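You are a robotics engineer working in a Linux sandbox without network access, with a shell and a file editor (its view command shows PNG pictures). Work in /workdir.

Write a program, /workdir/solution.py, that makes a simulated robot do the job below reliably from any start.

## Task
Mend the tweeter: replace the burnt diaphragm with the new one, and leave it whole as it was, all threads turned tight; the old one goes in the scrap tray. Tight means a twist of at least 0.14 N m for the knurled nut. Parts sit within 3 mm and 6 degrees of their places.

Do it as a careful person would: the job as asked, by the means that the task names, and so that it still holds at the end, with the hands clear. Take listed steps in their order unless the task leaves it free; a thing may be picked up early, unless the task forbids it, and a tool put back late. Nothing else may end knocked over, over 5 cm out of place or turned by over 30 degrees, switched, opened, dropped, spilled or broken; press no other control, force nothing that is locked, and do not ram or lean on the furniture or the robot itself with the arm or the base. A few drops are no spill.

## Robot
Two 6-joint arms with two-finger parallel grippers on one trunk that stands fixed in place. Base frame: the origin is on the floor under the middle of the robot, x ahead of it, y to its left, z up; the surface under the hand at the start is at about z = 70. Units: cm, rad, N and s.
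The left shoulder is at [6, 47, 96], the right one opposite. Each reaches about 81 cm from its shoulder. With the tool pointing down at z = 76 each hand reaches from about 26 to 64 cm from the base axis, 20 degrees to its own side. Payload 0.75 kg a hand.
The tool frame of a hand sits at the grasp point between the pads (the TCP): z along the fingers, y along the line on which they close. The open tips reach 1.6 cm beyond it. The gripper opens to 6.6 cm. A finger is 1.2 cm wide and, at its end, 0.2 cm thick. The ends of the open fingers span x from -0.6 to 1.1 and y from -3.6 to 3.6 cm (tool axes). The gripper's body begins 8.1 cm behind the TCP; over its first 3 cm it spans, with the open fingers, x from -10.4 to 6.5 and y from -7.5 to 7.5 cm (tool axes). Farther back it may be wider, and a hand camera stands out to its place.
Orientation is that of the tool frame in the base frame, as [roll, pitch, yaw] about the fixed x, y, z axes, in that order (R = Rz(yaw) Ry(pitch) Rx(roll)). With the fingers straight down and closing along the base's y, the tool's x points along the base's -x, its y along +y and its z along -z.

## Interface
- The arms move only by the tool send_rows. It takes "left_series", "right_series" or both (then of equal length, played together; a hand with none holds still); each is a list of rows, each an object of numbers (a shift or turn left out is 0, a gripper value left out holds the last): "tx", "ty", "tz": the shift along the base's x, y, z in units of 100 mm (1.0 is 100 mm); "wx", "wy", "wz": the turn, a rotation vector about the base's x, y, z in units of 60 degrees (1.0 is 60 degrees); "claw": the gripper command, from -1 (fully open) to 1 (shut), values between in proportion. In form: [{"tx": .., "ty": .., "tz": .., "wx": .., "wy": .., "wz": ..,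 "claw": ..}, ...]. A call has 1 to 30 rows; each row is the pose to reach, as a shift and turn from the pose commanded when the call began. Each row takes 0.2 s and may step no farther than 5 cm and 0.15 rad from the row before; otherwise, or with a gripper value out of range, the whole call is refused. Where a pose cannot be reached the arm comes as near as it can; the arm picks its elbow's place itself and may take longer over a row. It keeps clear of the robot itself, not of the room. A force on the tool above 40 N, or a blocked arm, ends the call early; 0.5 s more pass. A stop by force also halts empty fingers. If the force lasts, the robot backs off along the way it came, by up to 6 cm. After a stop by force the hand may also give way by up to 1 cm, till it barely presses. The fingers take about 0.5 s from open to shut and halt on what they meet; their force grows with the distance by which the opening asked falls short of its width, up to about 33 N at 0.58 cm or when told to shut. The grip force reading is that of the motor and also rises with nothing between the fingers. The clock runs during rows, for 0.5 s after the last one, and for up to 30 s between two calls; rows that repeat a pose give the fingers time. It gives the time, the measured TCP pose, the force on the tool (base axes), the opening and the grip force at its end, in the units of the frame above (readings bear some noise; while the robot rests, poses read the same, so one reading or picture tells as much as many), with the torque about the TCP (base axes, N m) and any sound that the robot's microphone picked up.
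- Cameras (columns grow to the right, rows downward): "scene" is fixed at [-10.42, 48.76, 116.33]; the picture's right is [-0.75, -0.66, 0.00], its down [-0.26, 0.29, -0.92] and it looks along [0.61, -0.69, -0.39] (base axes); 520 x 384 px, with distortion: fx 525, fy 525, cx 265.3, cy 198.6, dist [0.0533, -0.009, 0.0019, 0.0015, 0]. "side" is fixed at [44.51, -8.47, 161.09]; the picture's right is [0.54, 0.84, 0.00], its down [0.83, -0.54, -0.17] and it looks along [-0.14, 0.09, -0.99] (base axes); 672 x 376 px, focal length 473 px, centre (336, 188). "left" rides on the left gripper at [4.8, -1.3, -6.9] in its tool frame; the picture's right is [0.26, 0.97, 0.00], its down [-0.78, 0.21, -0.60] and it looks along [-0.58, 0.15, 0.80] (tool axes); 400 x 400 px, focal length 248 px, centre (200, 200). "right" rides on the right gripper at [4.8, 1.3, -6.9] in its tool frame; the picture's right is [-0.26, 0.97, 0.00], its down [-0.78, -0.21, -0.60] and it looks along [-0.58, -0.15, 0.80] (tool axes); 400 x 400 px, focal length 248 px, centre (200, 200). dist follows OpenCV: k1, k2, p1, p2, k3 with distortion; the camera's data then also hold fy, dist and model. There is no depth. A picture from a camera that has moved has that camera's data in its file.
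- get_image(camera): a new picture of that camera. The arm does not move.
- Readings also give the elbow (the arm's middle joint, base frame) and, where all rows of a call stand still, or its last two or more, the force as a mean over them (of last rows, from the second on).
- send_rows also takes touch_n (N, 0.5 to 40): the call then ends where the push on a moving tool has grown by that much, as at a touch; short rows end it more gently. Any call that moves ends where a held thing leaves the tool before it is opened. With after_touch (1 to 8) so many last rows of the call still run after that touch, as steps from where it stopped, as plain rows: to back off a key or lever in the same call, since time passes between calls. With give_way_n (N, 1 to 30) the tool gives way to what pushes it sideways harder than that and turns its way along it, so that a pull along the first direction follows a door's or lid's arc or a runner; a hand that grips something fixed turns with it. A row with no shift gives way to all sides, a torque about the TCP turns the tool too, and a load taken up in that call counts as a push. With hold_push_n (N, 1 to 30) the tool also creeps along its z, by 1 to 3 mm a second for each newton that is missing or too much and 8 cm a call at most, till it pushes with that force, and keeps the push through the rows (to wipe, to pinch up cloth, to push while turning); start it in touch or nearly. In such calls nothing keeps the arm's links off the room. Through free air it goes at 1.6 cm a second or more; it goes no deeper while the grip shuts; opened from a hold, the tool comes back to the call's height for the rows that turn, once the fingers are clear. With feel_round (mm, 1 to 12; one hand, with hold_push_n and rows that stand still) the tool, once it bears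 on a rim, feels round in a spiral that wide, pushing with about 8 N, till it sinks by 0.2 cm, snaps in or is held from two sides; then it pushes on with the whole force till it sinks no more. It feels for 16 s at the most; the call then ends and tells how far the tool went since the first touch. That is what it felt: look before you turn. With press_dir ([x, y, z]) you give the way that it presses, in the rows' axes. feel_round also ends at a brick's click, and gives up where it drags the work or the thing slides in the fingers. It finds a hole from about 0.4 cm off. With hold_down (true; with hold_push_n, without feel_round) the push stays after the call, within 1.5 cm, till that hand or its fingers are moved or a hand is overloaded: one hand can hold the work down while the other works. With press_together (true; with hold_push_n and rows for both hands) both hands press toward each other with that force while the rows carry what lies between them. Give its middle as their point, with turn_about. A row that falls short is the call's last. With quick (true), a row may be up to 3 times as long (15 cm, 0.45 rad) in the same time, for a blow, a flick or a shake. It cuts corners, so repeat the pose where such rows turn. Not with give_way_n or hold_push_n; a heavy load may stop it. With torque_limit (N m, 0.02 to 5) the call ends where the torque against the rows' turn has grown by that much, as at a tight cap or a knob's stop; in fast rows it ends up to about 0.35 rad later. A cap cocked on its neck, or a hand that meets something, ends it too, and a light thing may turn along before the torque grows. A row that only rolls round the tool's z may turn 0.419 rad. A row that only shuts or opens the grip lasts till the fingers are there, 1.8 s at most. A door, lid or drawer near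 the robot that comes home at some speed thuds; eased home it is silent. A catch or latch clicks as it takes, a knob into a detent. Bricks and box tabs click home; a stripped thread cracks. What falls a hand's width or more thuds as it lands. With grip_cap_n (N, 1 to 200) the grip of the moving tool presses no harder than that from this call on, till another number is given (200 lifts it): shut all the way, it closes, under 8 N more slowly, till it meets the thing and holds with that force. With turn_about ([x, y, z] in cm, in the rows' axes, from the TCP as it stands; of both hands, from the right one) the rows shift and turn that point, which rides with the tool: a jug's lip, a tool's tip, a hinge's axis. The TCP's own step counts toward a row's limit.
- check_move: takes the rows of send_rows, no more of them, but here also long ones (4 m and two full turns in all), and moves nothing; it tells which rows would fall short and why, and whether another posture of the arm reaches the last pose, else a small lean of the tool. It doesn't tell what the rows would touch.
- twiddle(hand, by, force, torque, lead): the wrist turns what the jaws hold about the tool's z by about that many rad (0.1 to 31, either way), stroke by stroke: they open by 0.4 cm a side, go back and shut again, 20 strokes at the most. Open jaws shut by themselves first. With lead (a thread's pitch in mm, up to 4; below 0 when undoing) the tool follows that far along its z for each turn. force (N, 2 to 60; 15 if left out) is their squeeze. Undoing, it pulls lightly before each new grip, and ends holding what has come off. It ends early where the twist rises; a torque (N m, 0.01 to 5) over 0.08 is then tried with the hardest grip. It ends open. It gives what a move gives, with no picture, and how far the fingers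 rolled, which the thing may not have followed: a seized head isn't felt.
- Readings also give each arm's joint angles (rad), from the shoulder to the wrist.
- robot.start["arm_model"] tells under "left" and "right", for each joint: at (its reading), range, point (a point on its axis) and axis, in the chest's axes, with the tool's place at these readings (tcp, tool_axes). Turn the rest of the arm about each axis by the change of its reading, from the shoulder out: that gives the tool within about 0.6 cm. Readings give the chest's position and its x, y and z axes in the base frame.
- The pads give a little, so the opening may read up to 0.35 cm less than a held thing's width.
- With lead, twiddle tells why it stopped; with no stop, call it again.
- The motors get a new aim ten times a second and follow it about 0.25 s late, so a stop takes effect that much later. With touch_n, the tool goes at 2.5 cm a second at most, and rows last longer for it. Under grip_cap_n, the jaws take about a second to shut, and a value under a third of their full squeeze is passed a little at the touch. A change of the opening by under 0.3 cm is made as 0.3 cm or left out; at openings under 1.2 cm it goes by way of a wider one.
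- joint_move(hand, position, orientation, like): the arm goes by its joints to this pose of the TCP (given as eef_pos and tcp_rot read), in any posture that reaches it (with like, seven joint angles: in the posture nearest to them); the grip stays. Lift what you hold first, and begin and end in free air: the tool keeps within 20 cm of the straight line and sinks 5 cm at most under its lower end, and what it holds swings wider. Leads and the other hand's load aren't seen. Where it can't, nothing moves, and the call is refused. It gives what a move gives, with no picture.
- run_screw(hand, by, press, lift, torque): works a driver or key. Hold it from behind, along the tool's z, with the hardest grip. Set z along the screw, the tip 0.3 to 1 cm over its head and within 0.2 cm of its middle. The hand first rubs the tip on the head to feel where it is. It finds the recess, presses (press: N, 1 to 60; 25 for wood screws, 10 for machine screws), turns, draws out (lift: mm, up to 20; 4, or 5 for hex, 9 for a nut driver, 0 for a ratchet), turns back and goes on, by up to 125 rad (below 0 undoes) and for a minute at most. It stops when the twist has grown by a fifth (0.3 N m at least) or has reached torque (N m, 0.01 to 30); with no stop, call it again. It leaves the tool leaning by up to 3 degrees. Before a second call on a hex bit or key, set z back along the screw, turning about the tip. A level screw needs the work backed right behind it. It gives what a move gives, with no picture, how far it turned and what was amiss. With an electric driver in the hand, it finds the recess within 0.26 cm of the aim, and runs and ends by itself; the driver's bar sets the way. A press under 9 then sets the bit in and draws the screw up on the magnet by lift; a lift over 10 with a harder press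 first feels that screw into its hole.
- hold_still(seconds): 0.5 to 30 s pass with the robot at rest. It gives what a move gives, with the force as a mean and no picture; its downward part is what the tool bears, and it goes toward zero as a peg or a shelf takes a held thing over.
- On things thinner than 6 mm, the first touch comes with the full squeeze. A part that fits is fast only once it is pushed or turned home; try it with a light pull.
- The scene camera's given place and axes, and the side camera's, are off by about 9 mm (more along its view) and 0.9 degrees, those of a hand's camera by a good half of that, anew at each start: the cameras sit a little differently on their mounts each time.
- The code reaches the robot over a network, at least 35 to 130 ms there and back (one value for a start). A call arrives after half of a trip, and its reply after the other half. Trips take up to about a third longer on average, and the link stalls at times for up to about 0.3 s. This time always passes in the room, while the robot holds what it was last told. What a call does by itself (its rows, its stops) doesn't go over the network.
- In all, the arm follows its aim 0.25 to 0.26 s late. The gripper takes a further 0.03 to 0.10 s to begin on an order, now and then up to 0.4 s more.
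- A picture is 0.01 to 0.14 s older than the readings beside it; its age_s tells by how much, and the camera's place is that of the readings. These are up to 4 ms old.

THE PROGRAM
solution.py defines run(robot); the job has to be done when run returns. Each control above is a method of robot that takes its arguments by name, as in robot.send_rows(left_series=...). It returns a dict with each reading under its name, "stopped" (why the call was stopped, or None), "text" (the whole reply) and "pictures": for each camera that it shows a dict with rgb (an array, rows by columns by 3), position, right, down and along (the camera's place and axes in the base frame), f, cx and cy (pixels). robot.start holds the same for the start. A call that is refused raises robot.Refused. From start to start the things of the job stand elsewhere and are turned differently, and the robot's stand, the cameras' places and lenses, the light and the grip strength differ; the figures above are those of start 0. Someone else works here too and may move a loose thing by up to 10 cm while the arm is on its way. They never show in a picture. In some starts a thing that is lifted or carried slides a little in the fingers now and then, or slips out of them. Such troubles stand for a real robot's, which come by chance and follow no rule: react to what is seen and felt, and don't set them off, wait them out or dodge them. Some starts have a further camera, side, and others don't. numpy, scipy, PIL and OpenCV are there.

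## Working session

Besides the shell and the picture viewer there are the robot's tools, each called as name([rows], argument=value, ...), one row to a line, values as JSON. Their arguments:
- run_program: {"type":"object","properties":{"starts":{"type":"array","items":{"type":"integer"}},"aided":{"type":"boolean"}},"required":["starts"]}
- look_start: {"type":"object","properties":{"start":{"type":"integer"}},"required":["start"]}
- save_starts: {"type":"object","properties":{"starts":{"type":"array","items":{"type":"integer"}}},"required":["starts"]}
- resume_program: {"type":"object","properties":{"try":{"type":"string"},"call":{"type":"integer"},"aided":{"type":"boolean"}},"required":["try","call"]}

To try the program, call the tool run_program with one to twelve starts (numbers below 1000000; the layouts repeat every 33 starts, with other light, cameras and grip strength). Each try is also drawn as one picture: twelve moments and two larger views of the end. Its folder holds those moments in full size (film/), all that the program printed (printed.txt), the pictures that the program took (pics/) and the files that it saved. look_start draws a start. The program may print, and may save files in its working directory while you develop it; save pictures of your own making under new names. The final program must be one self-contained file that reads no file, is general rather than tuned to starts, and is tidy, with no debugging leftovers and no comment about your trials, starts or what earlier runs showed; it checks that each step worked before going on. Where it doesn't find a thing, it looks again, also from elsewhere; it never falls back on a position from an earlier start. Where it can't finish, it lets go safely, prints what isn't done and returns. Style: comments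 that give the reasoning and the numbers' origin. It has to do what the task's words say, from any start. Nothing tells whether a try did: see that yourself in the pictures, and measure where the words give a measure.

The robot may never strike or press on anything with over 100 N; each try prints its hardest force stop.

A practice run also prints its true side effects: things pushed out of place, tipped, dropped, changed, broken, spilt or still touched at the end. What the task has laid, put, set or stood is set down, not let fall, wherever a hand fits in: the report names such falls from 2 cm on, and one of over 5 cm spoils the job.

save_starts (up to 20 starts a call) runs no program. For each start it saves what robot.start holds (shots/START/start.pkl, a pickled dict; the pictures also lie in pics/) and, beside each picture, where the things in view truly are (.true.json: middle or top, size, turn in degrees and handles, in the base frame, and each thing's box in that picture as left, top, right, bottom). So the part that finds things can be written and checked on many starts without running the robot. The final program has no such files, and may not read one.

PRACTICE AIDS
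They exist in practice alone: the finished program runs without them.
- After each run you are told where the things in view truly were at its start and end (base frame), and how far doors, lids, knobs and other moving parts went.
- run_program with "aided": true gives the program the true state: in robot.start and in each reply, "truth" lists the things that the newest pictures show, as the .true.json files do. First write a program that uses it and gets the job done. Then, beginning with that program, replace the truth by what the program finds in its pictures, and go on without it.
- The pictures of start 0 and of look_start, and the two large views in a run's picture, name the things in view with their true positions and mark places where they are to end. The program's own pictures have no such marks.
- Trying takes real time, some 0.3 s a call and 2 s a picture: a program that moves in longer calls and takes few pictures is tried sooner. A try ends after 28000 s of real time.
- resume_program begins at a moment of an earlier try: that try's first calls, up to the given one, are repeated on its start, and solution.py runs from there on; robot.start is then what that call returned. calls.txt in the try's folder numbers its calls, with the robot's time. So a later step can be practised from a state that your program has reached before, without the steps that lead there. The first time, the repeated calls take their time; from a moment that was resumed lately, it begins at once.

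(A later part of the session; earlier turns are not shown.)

```bash
cd /workdir && grep -h SOUND runs/01[36]*/*.txt | sed 's/.*SOUND//' | sort | uniq -c; sed -n '/checkpoint 6/,/checkpoint 7/p' runs/016_start21/log.txt | grep -E "roll|STOP|reset|push|settle" | sed 's/  */ /g; s/t=[0-9.]* //; s/stopped in.*hand)//' | tail -78 | cut -c1-165
```

```text
      1  ['heard: thud']
      2  ['heard: thud, thud, thud']
 #244 roll -1.148 tool [-0.02 -3.03 8.12] w2.04 g33.4 F[0.4, 1.4, 0.0] M[-0.14, 0.24, 0.08] lag[ -2 -27 -5 -2 -3 12] nut [ 0. -3. 5.6] y-81 t0
 #245 roll -1.067 tool [ 0. -3.03 8.13] w2.06 g33.1 F[-1.5, -1.1, 0.0] M[0.15, -0.17, 0.08] lag[ -2 -27 -5 1 -3 11] nut [ 0. -3. 5.6] y-83 t0
 #246 roll -0.987 tool [-0.03 -3.04 8.15] w2.06 g33.0 F[-0.2, -1.3, 0.2] M[0.04, 0.08, 0.11] lag[ -3 -28 -3 2 -7 11] nut [ 0.05 -3. 5.6 ] y-85 t0
 #247 roll -0.909 tool [-0.04 -3.03 8.14] w2.06 g33.1 F[-2.0, -1.3, -0.1] M[-0.19, 0.2, 0.14] lag[ -3 -27 -5 0 -5 13] nut [ 0.05 -3. 5.6 ] y-89 t0
 #248 roll -0.829 tool [-0.05 -3.03 8.13] w2.06 g33.0 F[-3.5, -2.6, 0.0] M[-0.1, 0.19, 0.2] lag[ -4 -27 -4 3 -6 13] nut [ 0.05 -3. 5.6 ] y-92 t0
 #250 roll -0.828 tool [ 0.01 -3.05 8.14] w3.36 g0.1 F[2.6, 2.8, -1.4] M[-0.03, 0.1, -0.04] lag[ 0 -28 -7 1 4 0] nut [ 0.05 -3. 5.6 ] y-92 t0
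 #251 settle True calls 1 miss mm [ 0.6 -0.3 -0.7] deg [-0. -0.2 0.1]
 #253 roll -0.833 tool [-0.06 -2.99 7.87] w2.08 g33.2 F[1.5, 2.6, 0.7] M[0.01, 0.1, 0.02] lag[ -1 -29 -5 0 -2 5] nut [ 0.05 -3. 5.6 ] y-92 t0
 #254 roll -0.764 tool [-0.07 -2.98 7.87] w2.08 g32.6 F[-2.6, -4.7, -0.5] M[0.06, 0.04, 0.11] lag[ -1 -29 -5 1 -2 16] nut [ 0.05 -3. 5.6 ] y-94 t0
 #255 roll -0.688 tool [-0.06 -2.98 7.89] w2.08 g32.7 F[-0.8, -2.6, -0.4] M[0.12, 0.09, 0.11] lag[ -2 -29 -4 2 -3 20] nut [ 0.05 -3. 5.6 ] y-97 t0
 #256 roll -0.603 tool [-0.06 -2.96 7.91] w2.08 g33.0 F[-1.2, -2.2, -0.3] M[0.14, 0.06, 0.15] lag[ -2 -29 -4 2 -3 15] nut [ 0.05 -3. 5.6 ] y-100 t0
 #257 roll -0.524 tool [-0.06 -2.93 7.91] w2.08 g33.4 F[-1.7, -1.1, -0.6] M[0.1, -0.01, 0.07] lag[ -2 -29 -4 2 -2 16] nut [ 0.05 -3. 5.6 ] y-102 t0
 #258 roll -0.441 tool [-0.05 -2.91 7.93] w2.1 g33.3 F[-1.5, -2.0, 0.2] M[0.1, -0.13, 0.12] lag[ -3 -30 0 2 -5 13] nut [ 0.05 -3. 5.6 ] y-104 t0
 #259 roll -0.357 tool [-0.03 -2.89 7.95] w2.08 g33.3 F[-2.3, -4.0, 0.1] M[0.16, 0.06, 0.07] lag[ -3 -30 1 3 -5 9] nut [ 0.05 -3. 5.6 ] y-104 t0
 #260 roll -0.279 tool [-0.01 -2.88 7.97] w2.06 g33.2 F[-0.5, 0.7, 0.3] M[-0.03, 0.17, 0.14] lag[ -2 -29 0 3 -4 11] nut [ 0.05 -3. 5.6 ] y-103 t0
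 #261 roll -0.198 tool [-0. -2.87 7.98] w2.06 g32.9 F[2.4, 3.4, 2.5] M[0.0, 0.12, 0.1] lag[ -3 -29 0 3 -3 10] nut [ 0.05 -3. 5.6 ] y-103 t0
 #262 roll -0.121 tool [ 0.02 -2.87 7.99] w2.04 g32.7 F[2.6, 1.5, 1.8] M[0.12, 0.24, 0.1] lag[ -3 -29 0 4 -2 14] nut [ 0.05 -3. 5.6 ] y-105 t0
 #263 roll -0.040 tool [ 0.02 -2.86 8.01] w2.06 g33.1 F[1.3, 0.7, -0.5] M[-0.01, -0.11, 0.1] lag[ -2 -28 0 3 -2 12] nut [ 0.05 -3. 5.6 ] y-106 t0
 #264 roll 0.042 tool [ 0.04 -2.89 8.03] w2.04 g32.6 F[1.9, 1.1, 4.2] M[0.09, 0.22, 0.16] lag[ -1 -28 -1 1 -2 10] nut [ 0.05 -3. 5.6 ] y-107 t0
 #265 roll 0.119 tool [ 0.06 -2.88 8.05] w2.06 g32.6 F[0.5, 1.2, 0.0] M[-0.02, -0.12, 0.1] lag[ -1 -27 -1 2 -1 13] nut [ 0.05 -3. 5.6 ] y-107 t0
 #266 roll 0.197 tool [ 0.07 -2.9 8.05] w2.06 g32.8 F[3.8, 3.8, 2.2] M[-0.16, 0.15, 0.16] lag[ -1 -26 -3 3 1 16] nut [ 0.05 -3. 5.6 ] y-108 t0
 #267 roll 0.275 tool [ 0.07 -2.91 8.06] w2.08 g33.2 F[4.0, 5.4, 0.6] M[-0.11, 0.05, 0.13] lag[ -1 -25 -6 3 4 17] nut [ 0.05 -3. 5.6 ] y-110 t0
 #268 roll 0.355 tool [ 0.05 -2.94 8.07] w2.08 g33.2 F[-2.4, -1.3, -0.5] M[0.27, -0.02, 0.15] lag[ -1 -23 -10 4 7 17] nut [ 0.05 -3. 5.6 ] y-112 t0
 #269 roll 0.434 tool [ 0.06 -2.94 8.08] w2.08 g32.6 F[1.3, 2.0, -12.3] M[0.1, -0.15, 0.17] lag[ 0 -24 -7 1 3 18] nut [ 0.05 -3. 5.6 ] y-114 t0
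 #271 roll 0.441 tool [ 0.07 -2.92 8.08] w3.38 g0.1 F[0.7, 0.8, -0.2] M[-0.02, 0.01, -0.04] lag[ -2 -31 -2 2 -3 -2] nut [ 0.05 -3. 5.6 ] y-107 t0
 #273 settle True calls 2 miss mm [0. 0.3 0.5] deg [ 0.1 0.1 -0.1]
 #275 roll 0.437 tool [ 0. -2.96 7.72] w2.08 g32.9 F[2.7, 3.4, 2.4] M[-0.1, 0.16, 0.01] lag[ -1 -25 -9 -2 7 1] nut [ 0.05 -3. 5.6 ] y-105 t0
 #276 roll 0.505 tool [ 0. -2.97 7.74] w2.08 g33.1 F[3.4, 2.9, 2.4] M[0.03, 0.05, 0.1] lag[ -1 -24 -12 -1 10 14] nut [ 0.05 -3. 5.6 ] y-103 t0
 #277 roll 0.582 tool [-0.01 -2.97 7.76] w2.06 g33.0 F[0.7, 2.3, 0.7] M[0.0, 0.04, 0.16] lag[ -1 -24 -11 -2 8 16] nut [ 0.05 -3. 5.6 ] y-103 t0
 #278 roll 0.666 tool [-0.04 -2.97 7.77] w2.04 g33.1 F[2.6, 3.2, -0.5] M[-0.07, -0.05, 0.11] lag[ -2 -23 -11 -1 8 12] nut [ 0.05 -3. 5.6 ] y-105 t0
 #279 roll 0.745 tool [-0.05 -2.97 7.79] w2.06 g33.2 F[-1.7, -1.0, 0.7] M[0.06, -0.05, 0.11] lag[ -2 -24 -10 -1 5 14] nut [ 0.05 -3. 5.6 ] y-106 t0
 #280 roll 0.826 tool [-0.05 -2.97 7.81] w2.06 g32.7 F[-1.6, -1.7, 0.4] M[0.07, -0.08, 0.1] lag[ -2 -25 -7 0 2 13] nut [ 0.05 -3. 5.6 ] y-106 t0
 #281 roll 0.903 tool [-0.06 -2.96 7.84] w2.06 g33.2 F[0.0, 1.8, -1.3] M[0.04, 0.01, 0.08] lag[ -2 -25 -5 -1 -1 15] nut [ 0.05 -3. 5.6 ] y-106 t0
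 #282 roll 0.985 tool [-0.1 -2.96 7.85] w2.06 g33.4 F[-1.4, 0.7, 3.9] M[-0.13, 0.11, 0.1] lag[ -3 -24 -6 -1 -1 14] nut [ 0.05 -3. 5.6 ] y-108 t0
 #283 roll 1.062 tool [-0.15 -2.98 7.84] w2.06 g33.1 F[-3.4, -3.0, 0.3] M[-0.09, 0.07, 0.17] lag[ -3 -22 -11 -2 2 17] nut [ 0.05 -3. 5.6 ] y-110 t0
 #284 roll 1.141 tool [-0.19 -2.97 7.86] w2.06 g33.6 F[-6.7, -5.9, 0.5] M[0.15, -0.11, 0.19] lag[ -3 -23 -8 -3 -2 18] nut [ 0.05 -3. 5.6 ] y-112 t0
 #285 roll 1.219 tool [-0.22 -2.92 7.81] w2.06 g32.8 F[-1.7, 1.9, -0.6] M[0.17, -0.08, 0.16] lag[ -4 -25 -7 -4 -2 19] nut [ 0.05 -3. 5.6 ] y-115 t0
 #286 roll 1.302 tool [-0.26 -2.9 7.81] w2.08 g33.2 F[-3.5, -2.3, -0.1] M[0.26, -0.05, 0.17] lag[ -4 -23 -10 -5 1 16] nut [ 0.05 -3. 5.6 ] y-117 t0
 #287 roll 1.388 tool [-0.32 -2.83 7.84] w2.06 g32.8 F[-4.8, -1.4, -0.3] M[0.09, -0.1, 0.14] lag[ -7 -24 -8 -1 0 10] nut [ 0.05 -3. 5.6 ] y-118 t0
 #288 roll 1.464 tool [-0.34 -2.78 7.84] w2.04 g33.5 F[-1.6, -1.2, 0.2] M[-0.07, 0.09, 0.07] lag[ -6 -24 -6 -7 -1 14] nut [-0.05 -3. 5.6 ] y-117 t0
 #289 roll 1.542 tool [-0.36 -2.77 7.86] w2.04 g32.9 F[-3.6, -0.6, -1.3] M[-0.02, 0.2, 0.1] lag[ -7 -24 -7 -6 -1 16] nut [-0.05 -3. 5.6 ] y-116 t0
 #290 roll 1.628 tool [-0.41 -2.64 7.88] w1.93 g32.8 F[-0.2, 3.6, 1.7] M[-0.03, 0.15, 0.09] lag[ -9 -24 -6 -6 2 10] nut [ 0. -3. 5.6] y-113 t0
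 #291 roll 1.715 tool [-0.47 -2.46 7.88] w1.81 g32.2 F[-2.9, 5.5, 3.0] M[0.03, 0.21, 0.04] lag[-12 -25 -4 -7 5 3] nut [ 0. -3. 5.6] y-109 t0
 #293 roll -2.832 tool [-0.37 -2.61 7.93] w3.36 g0.4 F[-2.0, -3.5, -0.8] M[0.06, -0.02, -0.04] lag[ 1 -26 -6 4 -3 -18] nut [ 0. -3. 5.6] y-96 t0
 #294 settle True calls 1 miss mm [-0.2 -0.2 0.7] deg [ 0. 0. -0.2]
 #296 roll -2.845 tool [ 0.06 -3.03 7.71] w2.06 g32.6 F[4.7, 4.8, 2.6] M[-0.07, 0.19, -0.02] lag[ 0 -27 -6 1 1 -5] nut [ 0. -3. 5.6] y-91 t0
 #297 STOPPED : the torque grew by the amount asked; the commanded pose is now the measured one
 #298 reset moved [ 0.01 -0. -0. ] tool [ 0. -3. 7.73] w2.06 g32.7 F[1.2, 2.8, -0.3] M[-0.05, 0.06, 0.05] lag[ 0 -28 -4 -2 -1 12]
 #298 roll -2.783 tool [ 0. -3. 7.73] w2.06 g32.7 F[1.2, 2.8, -0.3] M[-0.05, 0.06, 0.05] lag[ 0 -28 -4 -2 -1 12] nut [ 0.05 -3. 5.6 ] y-90 t0
 #300 roll -2.777 tool [ 0.03 -2.98 7.7 ] w3.36 g0.0 F[4.7, 4.2, -1.0] M[-0.15, 0.12, -0.03] lag[ -1 -28 -6 1 3 0] nut [ 0.05 -3. 5.6 ] y-86 t0
 #301 roll -2.781 tool [ 0.01 -3. 7.71] w2.06 g33.2 F[-1.9, -0.6, -2.5] M[0.09, -0.07, -0.01] lag[ -1 -29 -4 -1 0 3] nut [ 0.05 -3. 5.6 ] y-86 t0
 #302 roll -2.714 tool [-0.02 -2.99 7.72] w2.06 g32.9 F[0.7, -0.2, -0.8] M[0.0, 0.06, 0.09] lag[ -2 -28 -5 0 0 17] nut [ 0.05 -3. 5.6 ] y-88 t0
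 #303 roll -2.632 tool [-0.02 -2.99 7.73] w2.06 g33.0 F[2.9, 2.2, 5.0] M[0.01, 0.02, 0.0] lag[ -2 -27 -7 0 2 15] nut [ 0.05 -3. 5.6 ] y-89 t0
 #304 roll -2.551 tool [-0.02 -2.99 7.75] w2.04 g32.6 F[2.3, 2.2, 2.6] M[-0.05, 0.02, 0.0] lag[ -2 -27 -6 1 1 14] nut [ 0.05 -3. 5.6 ] y-91 t0
 #305 roll -2.467 tool [-0.03 -3. 7.79] w2.06 g32.9 F[-0.6, 0.5, 0.1] M[-0.03, 0.05, 0.11] lag[ -2 -27 -5 1 -2 10] nut [ 0.05 -3. 5.6 ] y-91 t0
 #306 roll -2.392 tool [-0.02 -2.99 7.8 ] w2.06 g33.1 F[2.2, 2.2, 1.9] M[-0.04, 0.08, 0.22] lag[ -2 -25 -8 2 2 15] nut [ 0.05 -3. 5.6 ] y-94 t0
 #307 roll -2.311 tool [ 0.01 -2.99 7.82] w2.06 g32.4 F[-0.3, 2.0, 0.1] M[-0.1, 0.06, 0.21] lag[ -2 -25 -6 3 1 14] nut [ 0.05 -3. 5.6 ] y-96 t0
 #308 roll -2.235 tool [ 0.03 -3. 7.84] w2.06 g32.8 F[1.7, 1.9, -0.3] M[-0.1, 0.06, 0.18] lag[ -3 -24 -9 6 4 18] nut [ 0.05 -3. 5.6 ] y-99 t0
 #309 roll -2.159 tool [ 0.07 -3.01 7.85] w2.06 g33.5 F[1.8, 3.5, -5.4] M[-0.11, 0.03, 0.22] lag[ -1 -24 -9 4 4 22] nut [ 0.05 -3. 5.6 ] y-102 t0
 #310 roll -2.077 tool [ 0.14 -3.03 7.83] w2.06 g32.9 F[2.0, -0.1, 4.9] M[-0.26, 0.09, 0.2] lag[ 0 -25 -7 5 4 19] nut [ 0.05 -3. 5.6 ] y-104 t0
 #311 roll -1.989 tool [ 0.19 -3.08 7.85] w2.06 g33.0 F[0.9, -0.2, 0.8] M[-0.08, 0.09, 0.09] lag[ 0 -24 -9 7 5 12] nut [ 0.05 -3. 5.6 ] y-107 t0
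 #312 roll -1.910 tool [ 0.29 -3.14 7.88] w2.02 g32.6 F[2.0, 2.3, -0.8] M[-0.17, 0.06, 0.12] lag[ 3 -23 -10 5 7 13] nut [ 0.05 -3. 5.6 ] y-107 t0
 #313 roll -1.831 tool [ 0.33 -3.23 7.91] w2.02 g32.7 F[-0.5, -6.0, -0.1] M[-0.02, -0.13, 0.16] lag[ 4 -21 -12 6 6 13] nut [ 0.05 -3. 5.6 ] y-108 t0
 #314 roll -1.746 tool [ 0.42 -3.3 7.92] w1.95 g32.8 F[2.6, 1.0, -2.1] M[-0.01, -0.03, 0.14] lag[ 5 -22 -9 12 3 9] nut [ 0.05 -3. 5.6 ] y-107 t0
 #315 roll -1.668 tool [ 0.56 -3.43 7.92] w1.85 g33.2 F[0.7, -3.6, -0.4] M[-0.08, -0.04, 0.06] lag[ 9 -23 -7 8 0 10] nut [ 0.05 -3. 5.6 ] y-103 t0
 #316 roll -1.592 tool [ 0.63 -3.54 7.93] w1.76 g32.3 F[2.4, -3.4, 8.7] M[0.04, 0.04, 0.15] lag[ 11 -23 -6 9 -3 15] nut [ 0.05 -3. 5.6 ] y-102 t0
 #317 STOPPED : the held thing left the tool; the commanded pose is now the measured one
 #318 reset moved [-0. -0.01 0. ] tool [ 1.15 -3.89 8.05] w0.0 g25.6 F[2.2, 2.0, -1.2] M[-0.15, 0.07, 0.01] lag[ -1 -28 -4 0 -1 -1]
 #318 roll -1.507 tool [ 1.15 -3.89 8.05] w0.0 g25.6 F[2.2, 2.0, -1.2] M[-0.15, 0.07, 0.01] lag[ -1 -28 -4 0 -1 -1] nut [ 0.05 -3. 5.6 ] y-104 t0
 #320 roll -1.507 tool [ 1.14 -3.89 8. ] w3.4 g0.1 F[4.2, 5.5, -0.4] M[-0.15, 0.1, 0.01] lag[ -1 -28 -7 0 3 0] nut [ 0.05 -3. 5.6 ] y-105 t0
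 #322 settle True calls 2 miss mm [ 0.5 -0.2 0.2] deg [-0.3 -0.1 0.1]
 #324 roll -1.495 tool [-0.03 -3. 7.76] w2.06 g32.4 F[0.2, 1.0, -0.1] M[-0.12, 0.09, -0.09] lag[ -1 -28 -6 3 0 -12] nut [ 0.05 -3. 5.6 ] y-105 t0
 #325 roll -1.438 tool [-0.06 -3. 7.79] w2.06 g33.0 F[-2.5, -2.5, -1.6] M[0.06, -0.03, 0.13] lag[ -1 -27 -6 3 -1 12] nut [ 0.05 -3. 5.6 ] y-106 t0
 #326 roll -1.361 tool [-0.06 -3.02 7.8 ] w2.06 g32.4 F[-2.6, -2.5, -1.7] M[0.1, -0.1, 0.11] lag[ -2 -27 -5 4 -3 14] nut [ 0.05 -3. 5.6 ] y-108 t0
 #327 roll -1.284 tool [-0.04 -3.03 7.8 ] w2.06 g32.9 F[-0.2, 0.5, -0.8] M[-0.1, 0.04, 0.17] lag[ 0 -27 -6 1 -2 17] nut [ 0.05 -3. 5.6 ] y-111 t0
 #328 roll -1.200 tool [-0.03 -3.05 7.8 ] w2.06 g32.9 F[-0.2, -1.2, -0.3] M[-0.12, 0.05, 0.15] lag[ -1 -28 -4 4 -5 14] nut [ 0.05 -3. 5.6 ] y-115 t0
 #329 roll -1.127 tool [-0.03 -3.07 7.78] w2.06 g33.4 F[1.2, 1.3, 1.4] M[-0.09, 0.2, 0.3] lag[ 0 -27 -6 3 -3 20] nut [ 0.05 -3. 5.6 ] y-118 t0
 #330 roll -1.050 tool [-0.02 -3.1 7.76] w2.08 g33.2 F[-1.0, -3.2, -1.0] M[-0.09, -0.05, 0.31] lag[ 0 -28 -6 2 -4 23] nut [ 0.05 -3. 5.6 ] y-121 t0
```

```bash
cd /workdir && wc -l src/*.py && cat src/a_head.py src/b_shapes.py
```

```text
  150 src/a_head.py
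  174 src/b_shapes.py
  201 src/c_vision.py
  364 src/d_arm.py
  119 src/dev.py
  195 src/e_room.py
  497 src/f_job.py
 1700 total
import cv2
import numpy as np
from scipy.spatial.transform import Rotation

UP = np.array([0.0, 0.0, 1.0])


class Trouble(Exception):
    """A step that could not be done."""


class Lost(Exception):
    """A thing is not where it was thought to be, in the hand or on the board."""

    def __init__(self, thing, how):
        super().__init__(f"the {thing.name} {how}")
        self.thing = thing


# ---------------------------------------------------------------- poses (4 x 4, cm)

def turn(vector):
    return Rotation.from_rotvec(vector).as_matrix()


def turn_vector(R):
    return Rotation.from_matrix(R).as_rotvec()


def pose(p=(0, 0, 0), R=None):
    T = np.eye(4)
    T[:3, 3] = p
    if R is not None:
        T[:3, :3] = R
    return T


def flat(x, y, z=0.0, yaw=0.0):
    """The pose of a thing that lies level."""
    return pose((x, y, z), turn(UP * yaw))


def downward(p, yaw):
    """A tool pose with the fingers straight down; at yaw 0 they close along y."""
    return pose(p, turn(UP * yaw) @ np.diag([-1.0, 1.0, -1.0]))


def inv(T):
    return pose(-T[:3, :3].T @ T[:3, 3], T[:3, :3].T)


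def apply(T, points):
    return np.asarray(points, float) @ T[:3, :3].T + T[:3, 3]


def twist(six):
    """A small pose change from its rotation vector and shift."""
    return pose(six[3:], turn(six[:3]))


def untwist(T):
    return np.r_[turn_vector(T[:3, :3]), T[:3, 3]]


def shifted(T, by):
    return pose(by) @ T


def raised(T, by):
    return shifted(T, UP * by)


def turned(T, vector, about):
    return pose(about) @ pose(R=turn(vector)) @ pose(-np.asarray(about, float)) @ T


def between(A, B, share):
    w = turn_vector(B[:3, :3] @ A[:3, :3].T)
    return pose(A[:3, 3] + share * (B[:3, 3] - A[:3, 3]), turn(share * w) @ A[:3, :3])


def yaw_of(T):
    return float(np.arctan2(-T[0, 1], T[1, 1]))


def tilt_of(T):
    return float(np.arccos(np.clip(T[2, 2], -1, 1)))


def wrap(angle, period=2 * np.pi):
    return (angle + period / 2) % period - period / 2


def spread(turns, shifts):
    """A covariance for a pose from its standard deviations (rad, cm)."""
    return np.diag(np.r_[np.broadcast_to(turns, 3), np.broadcast_to(shifts, 3)] ** 2)


class Chain:
    """One arm's kinematics, from the model that the robot gives at the start."""

    def __init__(self, start, side):
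        model = start["arm_model"][side]
        chest = pose(start["chest position"], np.array(start["chest axes"], float).T)
        # One of the seven listed joints is a dummy without an axis.
        self.used = [i for i, a in enumerate(model["axis"]) if np.linalg.norm(a) > 0.5]
        self.zero = np.array(model["at"])[self.used]
        self.limits = np.array(model["range"])[self.used]
        self.points = apply(chest, np.array(model["point"])[self.used])
        axes = np.array(model["axis"])[self.used] @ chest[:3, :3].T
        self.axes = axes / np.linalg.norm(axes, axis=1)[:, None]
        self.crosses = np.array([np.cross(np.eye(3), a) for a in self.axes])
        tool_axes = chest[:3, :3] @ np.array(model["tool_axes"]).T
        self.tool = pose(apply(chest, model["tcp"]), Rotation.from_matrix(tool_axes).as_matrix())
        self.shoulder = self.points[1]
        self.clockwise = float(np.sign(self.axes[-1] @ self.tool[:3, 2]))   # the arms are mirrored
        self.hand = float(np.linalg.norm(self.tool[:3, 3] - self.points[4]))
        self.span = float(np.linalg.norm(self.points[2] - self.points[1])
                          + np.linalg.norm(self.points[4] - self.points[2]))

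    def forward(self, q, jacobian=False):
        T, axes, points = np.eye(4), [], []
        for axis, point, K, angle in zip(self.axes, self.points, self.crosses, q - self.zero):
            axes.append(T[:3, :3] @ axis)
            points.append(apply(T, point))
            R = np.eye(3) + np.sin(angle) * K + (1 - np.cos(angle)) * K @ K
            T = T @ pose(point - R @ point, R)
        T = T @ self.tool
        if not jacobian:
            return T
        axes = np.array(axes)
        return T, np.vstack([axes.T, np.cross(axes, T[:3, 3] - np.array(points)).T])

    def inverse(self, goal, q):
        """The joint angles nearest to q that give this pose, or come as near as can be."""
        q = np.array(q, float)
        weight = np.r_[[self.hand] * 3, 1, 1, 1]
        for _ in range(60):
            T, J = self.forward(q, True)
            error = weight * np.r_[turn_vector(goal[:3, :3] @ T[:3, :3].T), goal[:3, 3] - T[:3, 3]]
            if np.abs(error).max() < 1e-3:
                break
            J = J * weight[:, None]
            step = np.linalg.solve(J.T @ J + 0.05 * np.eye(6), J.T @ error)
            q += step * min(1.0, 0.3 / max(np.abs(step).max(), 1e-9))
            # The last joint turns all but full circle; its callers choose the way round.
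            q[:-1] = np.clip(q[:-1], self.limits[:-1, 0], self.limits[:-1, 1])
        return q


# ---------------------------------------------------------------- the shapes of things
# Sizes are in cm and were measured by fitting these outlines to close pictures from many
# sides. The room's frame here is the tweeter's: the origin lies on the board under the
# magnet's axis, x points away from the robot, and the studs stand on the y axis.

PLATE_HALF, PLATE_FOOT, PLATE_TOP = 4.5, 0.2, 0.59
MAGNET_RADIUS, STEEL_RADIUS, STEEL_TOP = 4.1, 3.95, 3.2
STUD_Y, STUD_TOP, STUD_RADIUS = 3.0, 6.9, 0.2
PART_HALF, PART_CORNER = (2.4, 4.0), 1.8     # the outline of cover and diaphragms
FLANGE, COVER_HEIGHT = 0.9, 1.53
LABEL_HALF = (0.8, 1.5)
HOLE_RADIUS = 0.3
NUT_RADIUS, NUT_FACE, NUT_HEIGHT, NUT_COLLAR = 1.1, 1.08, 1.4, 0.45
TRAY_HALF, TRAY_CORNER, TRAY_HEIGHT, TRAY_FLOOR = (5.25, 6.25), 1.0, 2.8, 0.4
CLEAT_HALF, CLEAT_TOP = 5.55, 0.9
BOARD_FRONT, BOARD_SIDE, BOARD_HEIGHT = -12.5, 22.5, 1.2
LEAFLET_FOOT, LEAFLET_LEAN = 7.85, 0.53      # it stands behind the tweeter and leans back
TIP = 1.7                                    # how far the fingertips reach beyond the TCP

# Which way the colour changes from inside an edge to outside it, as weights of R, G, B.
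BRIGHTER, DARKER, ANY = (1, 1, 1), (-1, -1, -1), (0, 0, 0)
LESS_YELLOW, LESS_BLUE = (-1, -1, 1), (0, 0, -1)


def circle(radius, count, centre=(0, 0)):
    """Points on a circle and their outward normals."""
    angles = np.arange(count) * 2 * np.pi / count
    normals = np.c_[np.cos(angles), np.sin(angles)]
    return normals * radius + centre, normals


def rounded(half, corner, step):
    """Points on a rounded rectangle and their outward normals."""
    inner = np.array(half) - corner
    points, normals = [], []
    for axis in (0, 1):
        count = max(1, round(2 * inner[1 - axis] / step))
        for along in ((np.arange(count) + 0.5) / count * 2 - 1) * inner[1 - axis]:
            for sign in (1, -1):
                normal = np.eye(2)[axis] * sign
                points.append(normal * half[axis] + np.eye(2)[1 - axis] * along)
                normals.append(normal)
    count = 4 * round(corner * np.pi / 2 / step)
    for angle in (np.arange(count) + 0.5) * 2 * np.pi / max(count, 1):
        normal = np.array([np.cos(angle), np.sin(angle)])
        points.append(np.sign(normal) * inner + corner * normal)
        normals.append(normal)
    return np.array(points), np.array(normals)


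def outside(points, half, corner):
    """How far points lie outside a rounded rectangle; below zero within it."""
    beyond = np.abs(points[..., :2]) - half + corner
    return np.linalg.norm(np.maximum(beyond, 0), axis=-1) + np.minimum(beyond.max(axis=-1), 0) - corner


def lifted(points, z):
    return np.c_[points, np.broadcast_to(z, len(points))]


def prism(points, bottom, top):
    return np.r_[lifted(points, bottom), lifted(points, top)]


def edges(outline, z, change, keep=slice(None)):
    """A table of edge points: place, tangent, outward direction and colour change."""
    points, normals = outline
    normals = lifted(normals, 0.0)
    table = np.c_[lifted(points, z), np.cross(UP, normals), normals,
                  np.broadcast_to(change, (len(points), 3))]
    return table[keep]


def facing(outline, eye):
    """Where an upright wall shows its face to the eye, so that its foot is the outline."""
    points, normals = outline
    return ((eye[:2] - points) * normals).sum(axis=1) > 0


def clear_of(table, eye, radius, top):
    """The edge points that an upright cylinder round the origin doesn't hide."""
    points = table[:, :3]
    rise = np.clip((top - points[:, 2]) / (eye[2] - points[:, 2]), 0, 1)
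    ray = (eye - points)[:, :2]
    share = np.clip(-(points[:, :2] * ray).sum(axis=1) / (ray * ray).sum(axis=1), 0, rise)
    return table[np.linalg.norm(points[:, :2] + share[:, None] * ray, axis=1) > radius]


PLATE_OUTLINE = rounded((PLATE_HALF, PLATE_HALF), 0.25, 0.25)
# Cleats, 5 cm long, hide the middle of each side.
PLATE_CORNERS = tuple(part[np.abs(PLATE_OUTLINE[0]).min(axis=1) > 2.8] for part in PLATE_OUTLINE)
STEEL_OUTLINE = circle(STEEL_RADIUS, 72)
PART_OUTLINE = rounded(PART_HALF, PART_CORNER, 0.35)
LABEL_OUTLINE = rounded(LABEL_HALF, 0.1, 0.25)
NUT_OUTLINE = circle(NUT_FACE, 36)
TRAY_OUTLINE = rounded(TRAY_HALF, TRAY_CORNER, 0.5)


def magnet_edges(eye):
    """The corners of the black plate against the wood, and the rim of the steel top."""
    return np.r_[clear_of(edges(PLATE_CORNERS, np.where(facing(PLATE_CORNERS, eye), PLATE_FOOT, PLATE_TOP), BRIGHTER),
                          eye, MAGNET_RADIUS + 0.15, STEEL_TOP),
                 edges(STEEL_OUTLINE, STEEL_TOP, LESS_BLUE)]


def cover_edges(eye):
    foot = facing(PART_OUTLINE, eye)
    return np.r_[edges(PART_OUTLINE, COVER_HEIGHT, ANY, ~foot),
                 edges(LABEL_OUTLINE, COVER_HEIGHT, DARKER)]


def diaphragm_edges(eye):
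    holes = [edges(circle(HOLE_RADIUS, 10, (0, y)), FLANGE, ANY) for y in (-STUD_Y, STUD_Y)]
    return np.vstack([edges(PART_OUTLINE, FLANGE, ANY)] + holes)


def nut_edges(eye):
    wall = circle(NUT_RADIUS, 36)
    return np.r_[edges(NUT_OUTLINE, NUT_HEIGHT, ANY), edges(wall, NUT_COLLAR, ANY, facing(wall, eye))]


def tray_edges(eye):
    return edges(TRAY_OUTLINE, TRAY_HEIGHT, LESS_YELLOW)


def finger_corners(width, sign):
    """In the tool's frame: the tip's outer front, inner front and inner back corners, then a
    point up the outer front edge and one up the inner back edge."""
    corners = np.array([[0.835, 0.225, 1.718], [0.835, -0.006, 1.718], [-0.137, -0.006, 1.718],
                        [1.603, 1.791, -2.0], [-1.824, 0.459, -3.0]])
    corners[:, 1] = sign * (corners[:, 1] + width / 2)
    return corners


def finger_edges(width):
    """The three straight edges that outline each finger near its tip."""
    rows = []
    for sign in (1, -1):
        corners = finger_corners(width, sign)
        middle = corners[[0, 2, 3, 4]].mean(axis=0)
        for a, b, count, first, last in ((0, 3, 14, 0.06, 0.9), (1, 2, 6, 0.15, 0.85),
                                         (2, 4, 16, 0.05, 0.95)):
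            along = corners[b] - corners[a]
            for share in np.linspace(first, last, count):
                point = corners[a] + share * along
                rows.append(np.r_[point, along, point - middle, BRIGHTER])
    return np.array(rows)


def finger_solids(width):
    """Convex pieces that hold the fingers as far up as a hand's camera sees them."""
    solids = []
    for sign in (1, -1):
        corners = finger_corners(width, sign)
        upper = np.array([[1.7, 0.4, -2.0], [2.0, 0.6, -4.0], [2.0, 2.7, -4.0],
                          [-2.4, 0.6, -4.6], [-2.4, 2.9, -4.6]])
        shoulder = np.array([[x, y, z] for x, z in ((2.0, -3.0), (3.0, -4.2), (2.8, -6.0), (0.0, -6.0))
                             for y in (0.5, 3.2)])
        for extra in (upper, shoulder):
            extra[:, 1] = sign * (extra[:, 1] + width / 2)
        solids += [np.r_[corners, upper], shoulder]
    return solids



def hand_points(width):
    """Points on the outside of the fingers, the camera and the body, in the tool's frame."""
    fingers = [(x, side * (width / 2 + 0.3 + 0.45 * up), TIP - up)
               for up in (0, 0.8, 1.6, 3.0, 4.7) for side in (1, -1)
               for x in (-0.6 - 0.3 * up, 0.25, 1.1 + 0.2 * up)]
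    camera = [(7.5, y, -5.5) for y in (-3.5, 3.5)]
    body = [(x, y, -8.1) for x in (-10.4, 6.5) for y in (-7.5, 7.5)]
    return np.array(fingers + camera + body)
```

```bash
cd /workdir && cat src/c_vision.py
```

```text
# ---------------------------------------------------------------- fitting shapes to pictures

GAMMA = 2.2


class Picture:
    """A hand camera's picture, with the means to fit edge models to it."""

    def __init__(self, data):
        self.rgb = np.asarray(data["rgb"])
        self.smooth = cv2.GaussianBlur(self.rgb.astype(np.float32), (0, 0), 0.6)
        # A lens blurs light, not levels: only in linear light does an edge stay in its place.
        self.light = cv2.GaussianBlur((self.rgb.astype(np.float32) / 255) ** GAMMA, (0, 0), 0.6)
        self.size = np.array(self.rgb.shape[1::-1])
        self.f = float(data["f"])
        self.centre = np.array([data["cx"], data["cy"]]) - 0.5   # as an index of pixels
        self.camera = None                                        # its pose in the room

    def project(self, points):
        """Pixels of points that are given in the camera's frame."""
        return self.centre + self.f * points[..., :2] / np.maximum(points[..., 2:], 0.3)

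    def mask(self, solids):
        """Where these convex solids (camera frame) lie in the picture, with a margin."""
        mask = np.zeros(self.rgb.shape[:2], np.uint8)
        for solid in solids:
            if solid[:, 2].max() > 0.3:
                hull = cv2.convexHull(np.clip(self.project(solid), -3000, 3000).astype(np.int32))
                cv2.fillConvexPoly(mask, hull, 1)
        return cv2.dilate(mask, np.ones((5, 5), np.uint8)) > 0

    def shows(self, pixels, hidden):
        inside = ((pixels > 3) & (pixels < self.size - 4)).all(axis=-1)
        at = np.clip(np.round(pixels), 0, self.size - 1).astype(int)
        return inside if hidden is None else inside & ~hidden[at[..., 1], at[..., 0]]

    def trace(self, model, T, hidden):
        """The visible edge points of a thing at T (camera frame): pixels, outward normals,
        colour changes and how each moves along its normal with a twist of the thing."""
        table = model(inv(T)[:3, 3])
        points = apply(T, table[:, :3])
        pixels = self.project(points)
        seen = self.shows(pixels, hidden) & (points[:, 2] > 1.0)
        table, points, pixels = table[seen], points[seen], pixels[seen]
        along = self.project(points + 1e-3 * table[:, 3:6] @ T[:3, :3].T) - pixels
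        outward = self.project(points + 1e-3 * table[:, 6:9] @ T[:3, :3].T) - pixels
        normals = np.c_[along[:, 1], -along[:, 0]]
        normals /= np.linalg.norm(normals, axis=1)[:, None] + 1e-12
        normals *= np.where((normals * outward).sum(axis=1) < 0, -1, 1)[:, None]
        slope = np.c_[normals, -(normals * points[:, :2]).sum(axis=1) / points[:, 2]]
        slope = (slope * self.f / points[:, 2:]) @ T[:3, :3]
        return pixels, normals, table[:, 9:], np.c_[np.cross(table[:, :3], slope), slope]

    def nearest_edges(self, pixels, normals, changes, reach):
        """How far along each normal the likeliest edge lies, and whether there is one."""
        steps = np.arange(-reach - 1, reach + 1.01, 0.5)
        across = np.c_[-normals[:, 1], normals[:, 0]]
        light = 0
        for side in (-1, 0, 1):
            at = (pixels + side * across)[:, None] + steps[None, :, None] * normals[:, None]
            light = light + cv2.remap(self.light, at.astype(np.float32), None, cv2.INTER_LINEAR,
                                      borderMode=cv2.BORDER_REPLICATE) / 3
        levels = 255 * light ** (1 / GAMMA)
        change = (levels[:, 2:] - levels[:, :-2])[:, 1:-1]
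        slope = np.linalg.norm(light[:, 2:] - light[:, :-2], axis=2)
        steps = steps[2:-2]
        peaks = ((slope[:, 1:-1] >= slope[:, :-2]) & (slope[:, 1:-1] > slope[:, 2:])
                 & ((change * changes[:, None]).sum(axis=2) >= 0))
        strength = np.where(peaks, np.linalg.norm(change, axis=2), 0)
        rows, best = np.arange(len(pixels)), (strength * np.exp(-0.5 * (steps / (0.7 * reach)) ** 2)).argmax(axis=1)
        a, b, c = (slope[rows, best + k] for k in (0, 1, 2))
        offsets = steps[best] + 0.25 * np.clip((a - c) / np.minimum(a - 2 * b + c, -1e-9), -2, 2)
        # The grain of the pictures stays under 5 levels a pixel.
        return offsets, strength[rows, best] > 5

    def fit(self, model, prior, covariance, hidden=None, start=None, reaches=(6, 4, 3, 2, 2)):
        """Fits a thing's pose (camera frame) to the edges, held by what is known already."""
        T = prior if start is None else start
        weight = np.linalg.inv(covariance)
        fit = Fit(T, covariance, 0.0, 0)
        for reach in reaches:
            pixels, normals, changes, J = self.trace(model, T, hidden)
            if len(pixels) < 8:
                return Fit(T, covariance, 0.0, 0)
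            offsets, found = self.nearest_edges(pixels, normals, changes, reach)
            known, step, scale = untwist(inv(prior) @ T), np.zeros(6), reach / 4
            for _ in range(5):
                # Cauchy weights; neighbours err alike, so a point counts as 0.5 px at best.
                w = found / (1 + ((offsets - J @ step) / scale) ** 2) / scale ** 2
                information = J.T @ (J * w[:, None]) + weight
                step = np.linalg.solve(information, J.T @ (w * offsets) - weight @ known)
            T = T @ twist(step)
            good = found & (np.abs(offsets - J @ step) < 0.8)
            fit = Fit(T, np.linalg.inv(information), float(good.mean()), len(good))
        return fit

    def search(self, model, starts, hidden, span):
        """Slides the model's edges over the picture from each start, by up to span pixels,
        and gives the pose that meets most edges."""
        blurred = cv2.GaussianBlur(self.smooth, (0, 0), 1.5)
        gx, gy = (cv2.Sobel(blurred, -1, *order) / 8 for order in ((1, 0), (0, 1)))
        if hidden is not None:
            gx[hidden], gy[hidden] = 0, 0
        grid = np.arange(-span, span + 1, 2)
        shifts = np.stack(np.meshgrid(grid, grid), axis=-1).reshape(-1, 1, 2)
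        best = (-np.inf, starts[0], np.zeros(2))
        for T in starts:
            pixels, normals, changes, _ = self.trace(model, T, None)
            if len(pixels) < 8:
                continue
            at = (pixels[None] + shifts).astype(np.float32)
            slope = (cv2.remap(gx, at, None, cv2.INTER_NEAREST) * normals[:, :1]
                     + cv2.remap(gy, at, None, cv2.INTER_NEAREST) * normals[:, 1:])
            signed = np.einsum("spc,pc->sp", slope, changes)
            meets = np.where(changes.any(axis=1), signed, np.abs(slope).sum(axis=2) - 3)
            score = np.clip(meets, -12, 12).mean(axis=1)
            if score.max() > best[0]:
                best = (score.max(), T, shifts[score.argmax(), 0])
        _, T, shift = best
        return shifted(T, np.r_[shift * T[2, 3] / self.f, 0])


def ramp(value, low, high):
    return np.clip((value - low) / (high - low), 0, 1)


# How much a colour looks like each thing's. Red, blue and light are logarithms of R/G, B/G
# and G, less those of the board's wood, which takes out the camera's cast and exposure.
def like_red(red, blue, light):
    return ramp(red, 0.1, 0.35)


def like_yellow(red, blue, light):
    return ramp(-blue, 0.2, 0.6)


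def like_brass(red, blue, light):
    return np.maximum(ramp(-blue, 0.12, 0.45), ramp(light, 0.25, 0.5))   # its face may glare


def like_black(red, blue, light):
    return ramp(blue - red, 0.1, 0.35) * ramp(-light, 0.15, 0.45)


def like_brown(red, blue, light):
    return ramp(blue + 0.5 * red - 0.5 * light, 0.05, 0.3) * ramp(-light, 0.0, 0.25)


def like_tweeter(red, blue, light):
    """Dark amid warm wood; the leaflet's drawings of it are dark amid cooler paper."""
    return (ramp(-light, 0.2, 0.7) - 2 * ramp(red - blue, -0.3, 0.3)) / 2


class TopView:
    """A picture laid onto a level plane, to search it for things by colour and outline."""

    STEP = 0.25

    def __init__(self, picture, hidden, xs, ys, z):
        self.grid = np.stack(np.meshgrid(np.arange(*xs, self.STEP), np.arange(*ys, self.STEP), [z],
                                         indexing="ij"), axis=-1)[:, :, 0]
        points = apply(inv(picture.camera), self.grid)
        pixels = picture.project(points)
        self.seen = picture.shows(pixels, hidden) & (points[..., 2] > 1)
        r, g, b = np.log(cv2.remap(picture.smooth, pixels.astype(np.float32), None, cv2.INTER_LINEAR) + 8).transpose(2, 0, 1)
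        self.colours = np.array([r - g, b - g, g])

    def spots(self, half, corner, likeness, ground, count=3):
        """The likeliest places (x, y, yaw) of a rounded rectangle that stands out from its
        surroundings. ground marks where most of the view is wood."""
        ground = self.seen & ground
        if ground.sum() < 400:
            return []
        like = likeness(*(self.colours - np.median(self.colours[:, ground], axis=1)[:, None, None]))
        like, seen = (like * self.seen).astype(np.float32), self.seen.astype(np.float32)
        reach = int((np.hypot(*half) + 2) / self.STEP)
        offsets = np.stack(np.meshgrid(*[np.arange(-reach, reach + 1) * self.STEP] * 2, indexing="ij"), axis=-1)
        yaws = [0.0] if half[0] == half[1] else np.arange(15) * np.pi / 15
        scores = []
        for yaw in yaws:
            beyond = outside(offsets @ turn(UP * yaw)[:2, :2], half, corner)
            (inner, shown), (outer, around) = (
                [cv2.filter2D(field, -1, (zone / zone.sum()).astype(np.float32), borderType=cv2.BORDER_CONSTANT)
                 for field in (like, seen)] for zone in (beyond < 0, (beyond > 0.4) & (beyond < 1.9)))
            # What is partly hidden counts for less.
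            scores.append((inner / np.maximum(shown, 0.2) - outer / np.maximum(around, 0.2)) * ramp(shown, 0.2, 0.9))
        scores, found = np.array(scores), []
        while len(found) < count and scores.max() > 0.2:
            k, i, j = np.unravel_index(scores.argmax(), scores.shape)
            found.append((*self.grid[i, j, :2], yaws[k]))
            scores[:, np.linalg.norm(self.grid - self.grid[i, j], axis=2) < half[1] + 1] = 0
        return found


class Fit:
    """A fitted pose, its covariance, and the share and number of edge points behind it."""

    def __init__(self, T, covariance, share, count):
        self.pose, self.covariance, self.share, self.count = T, covariance, share, count
```

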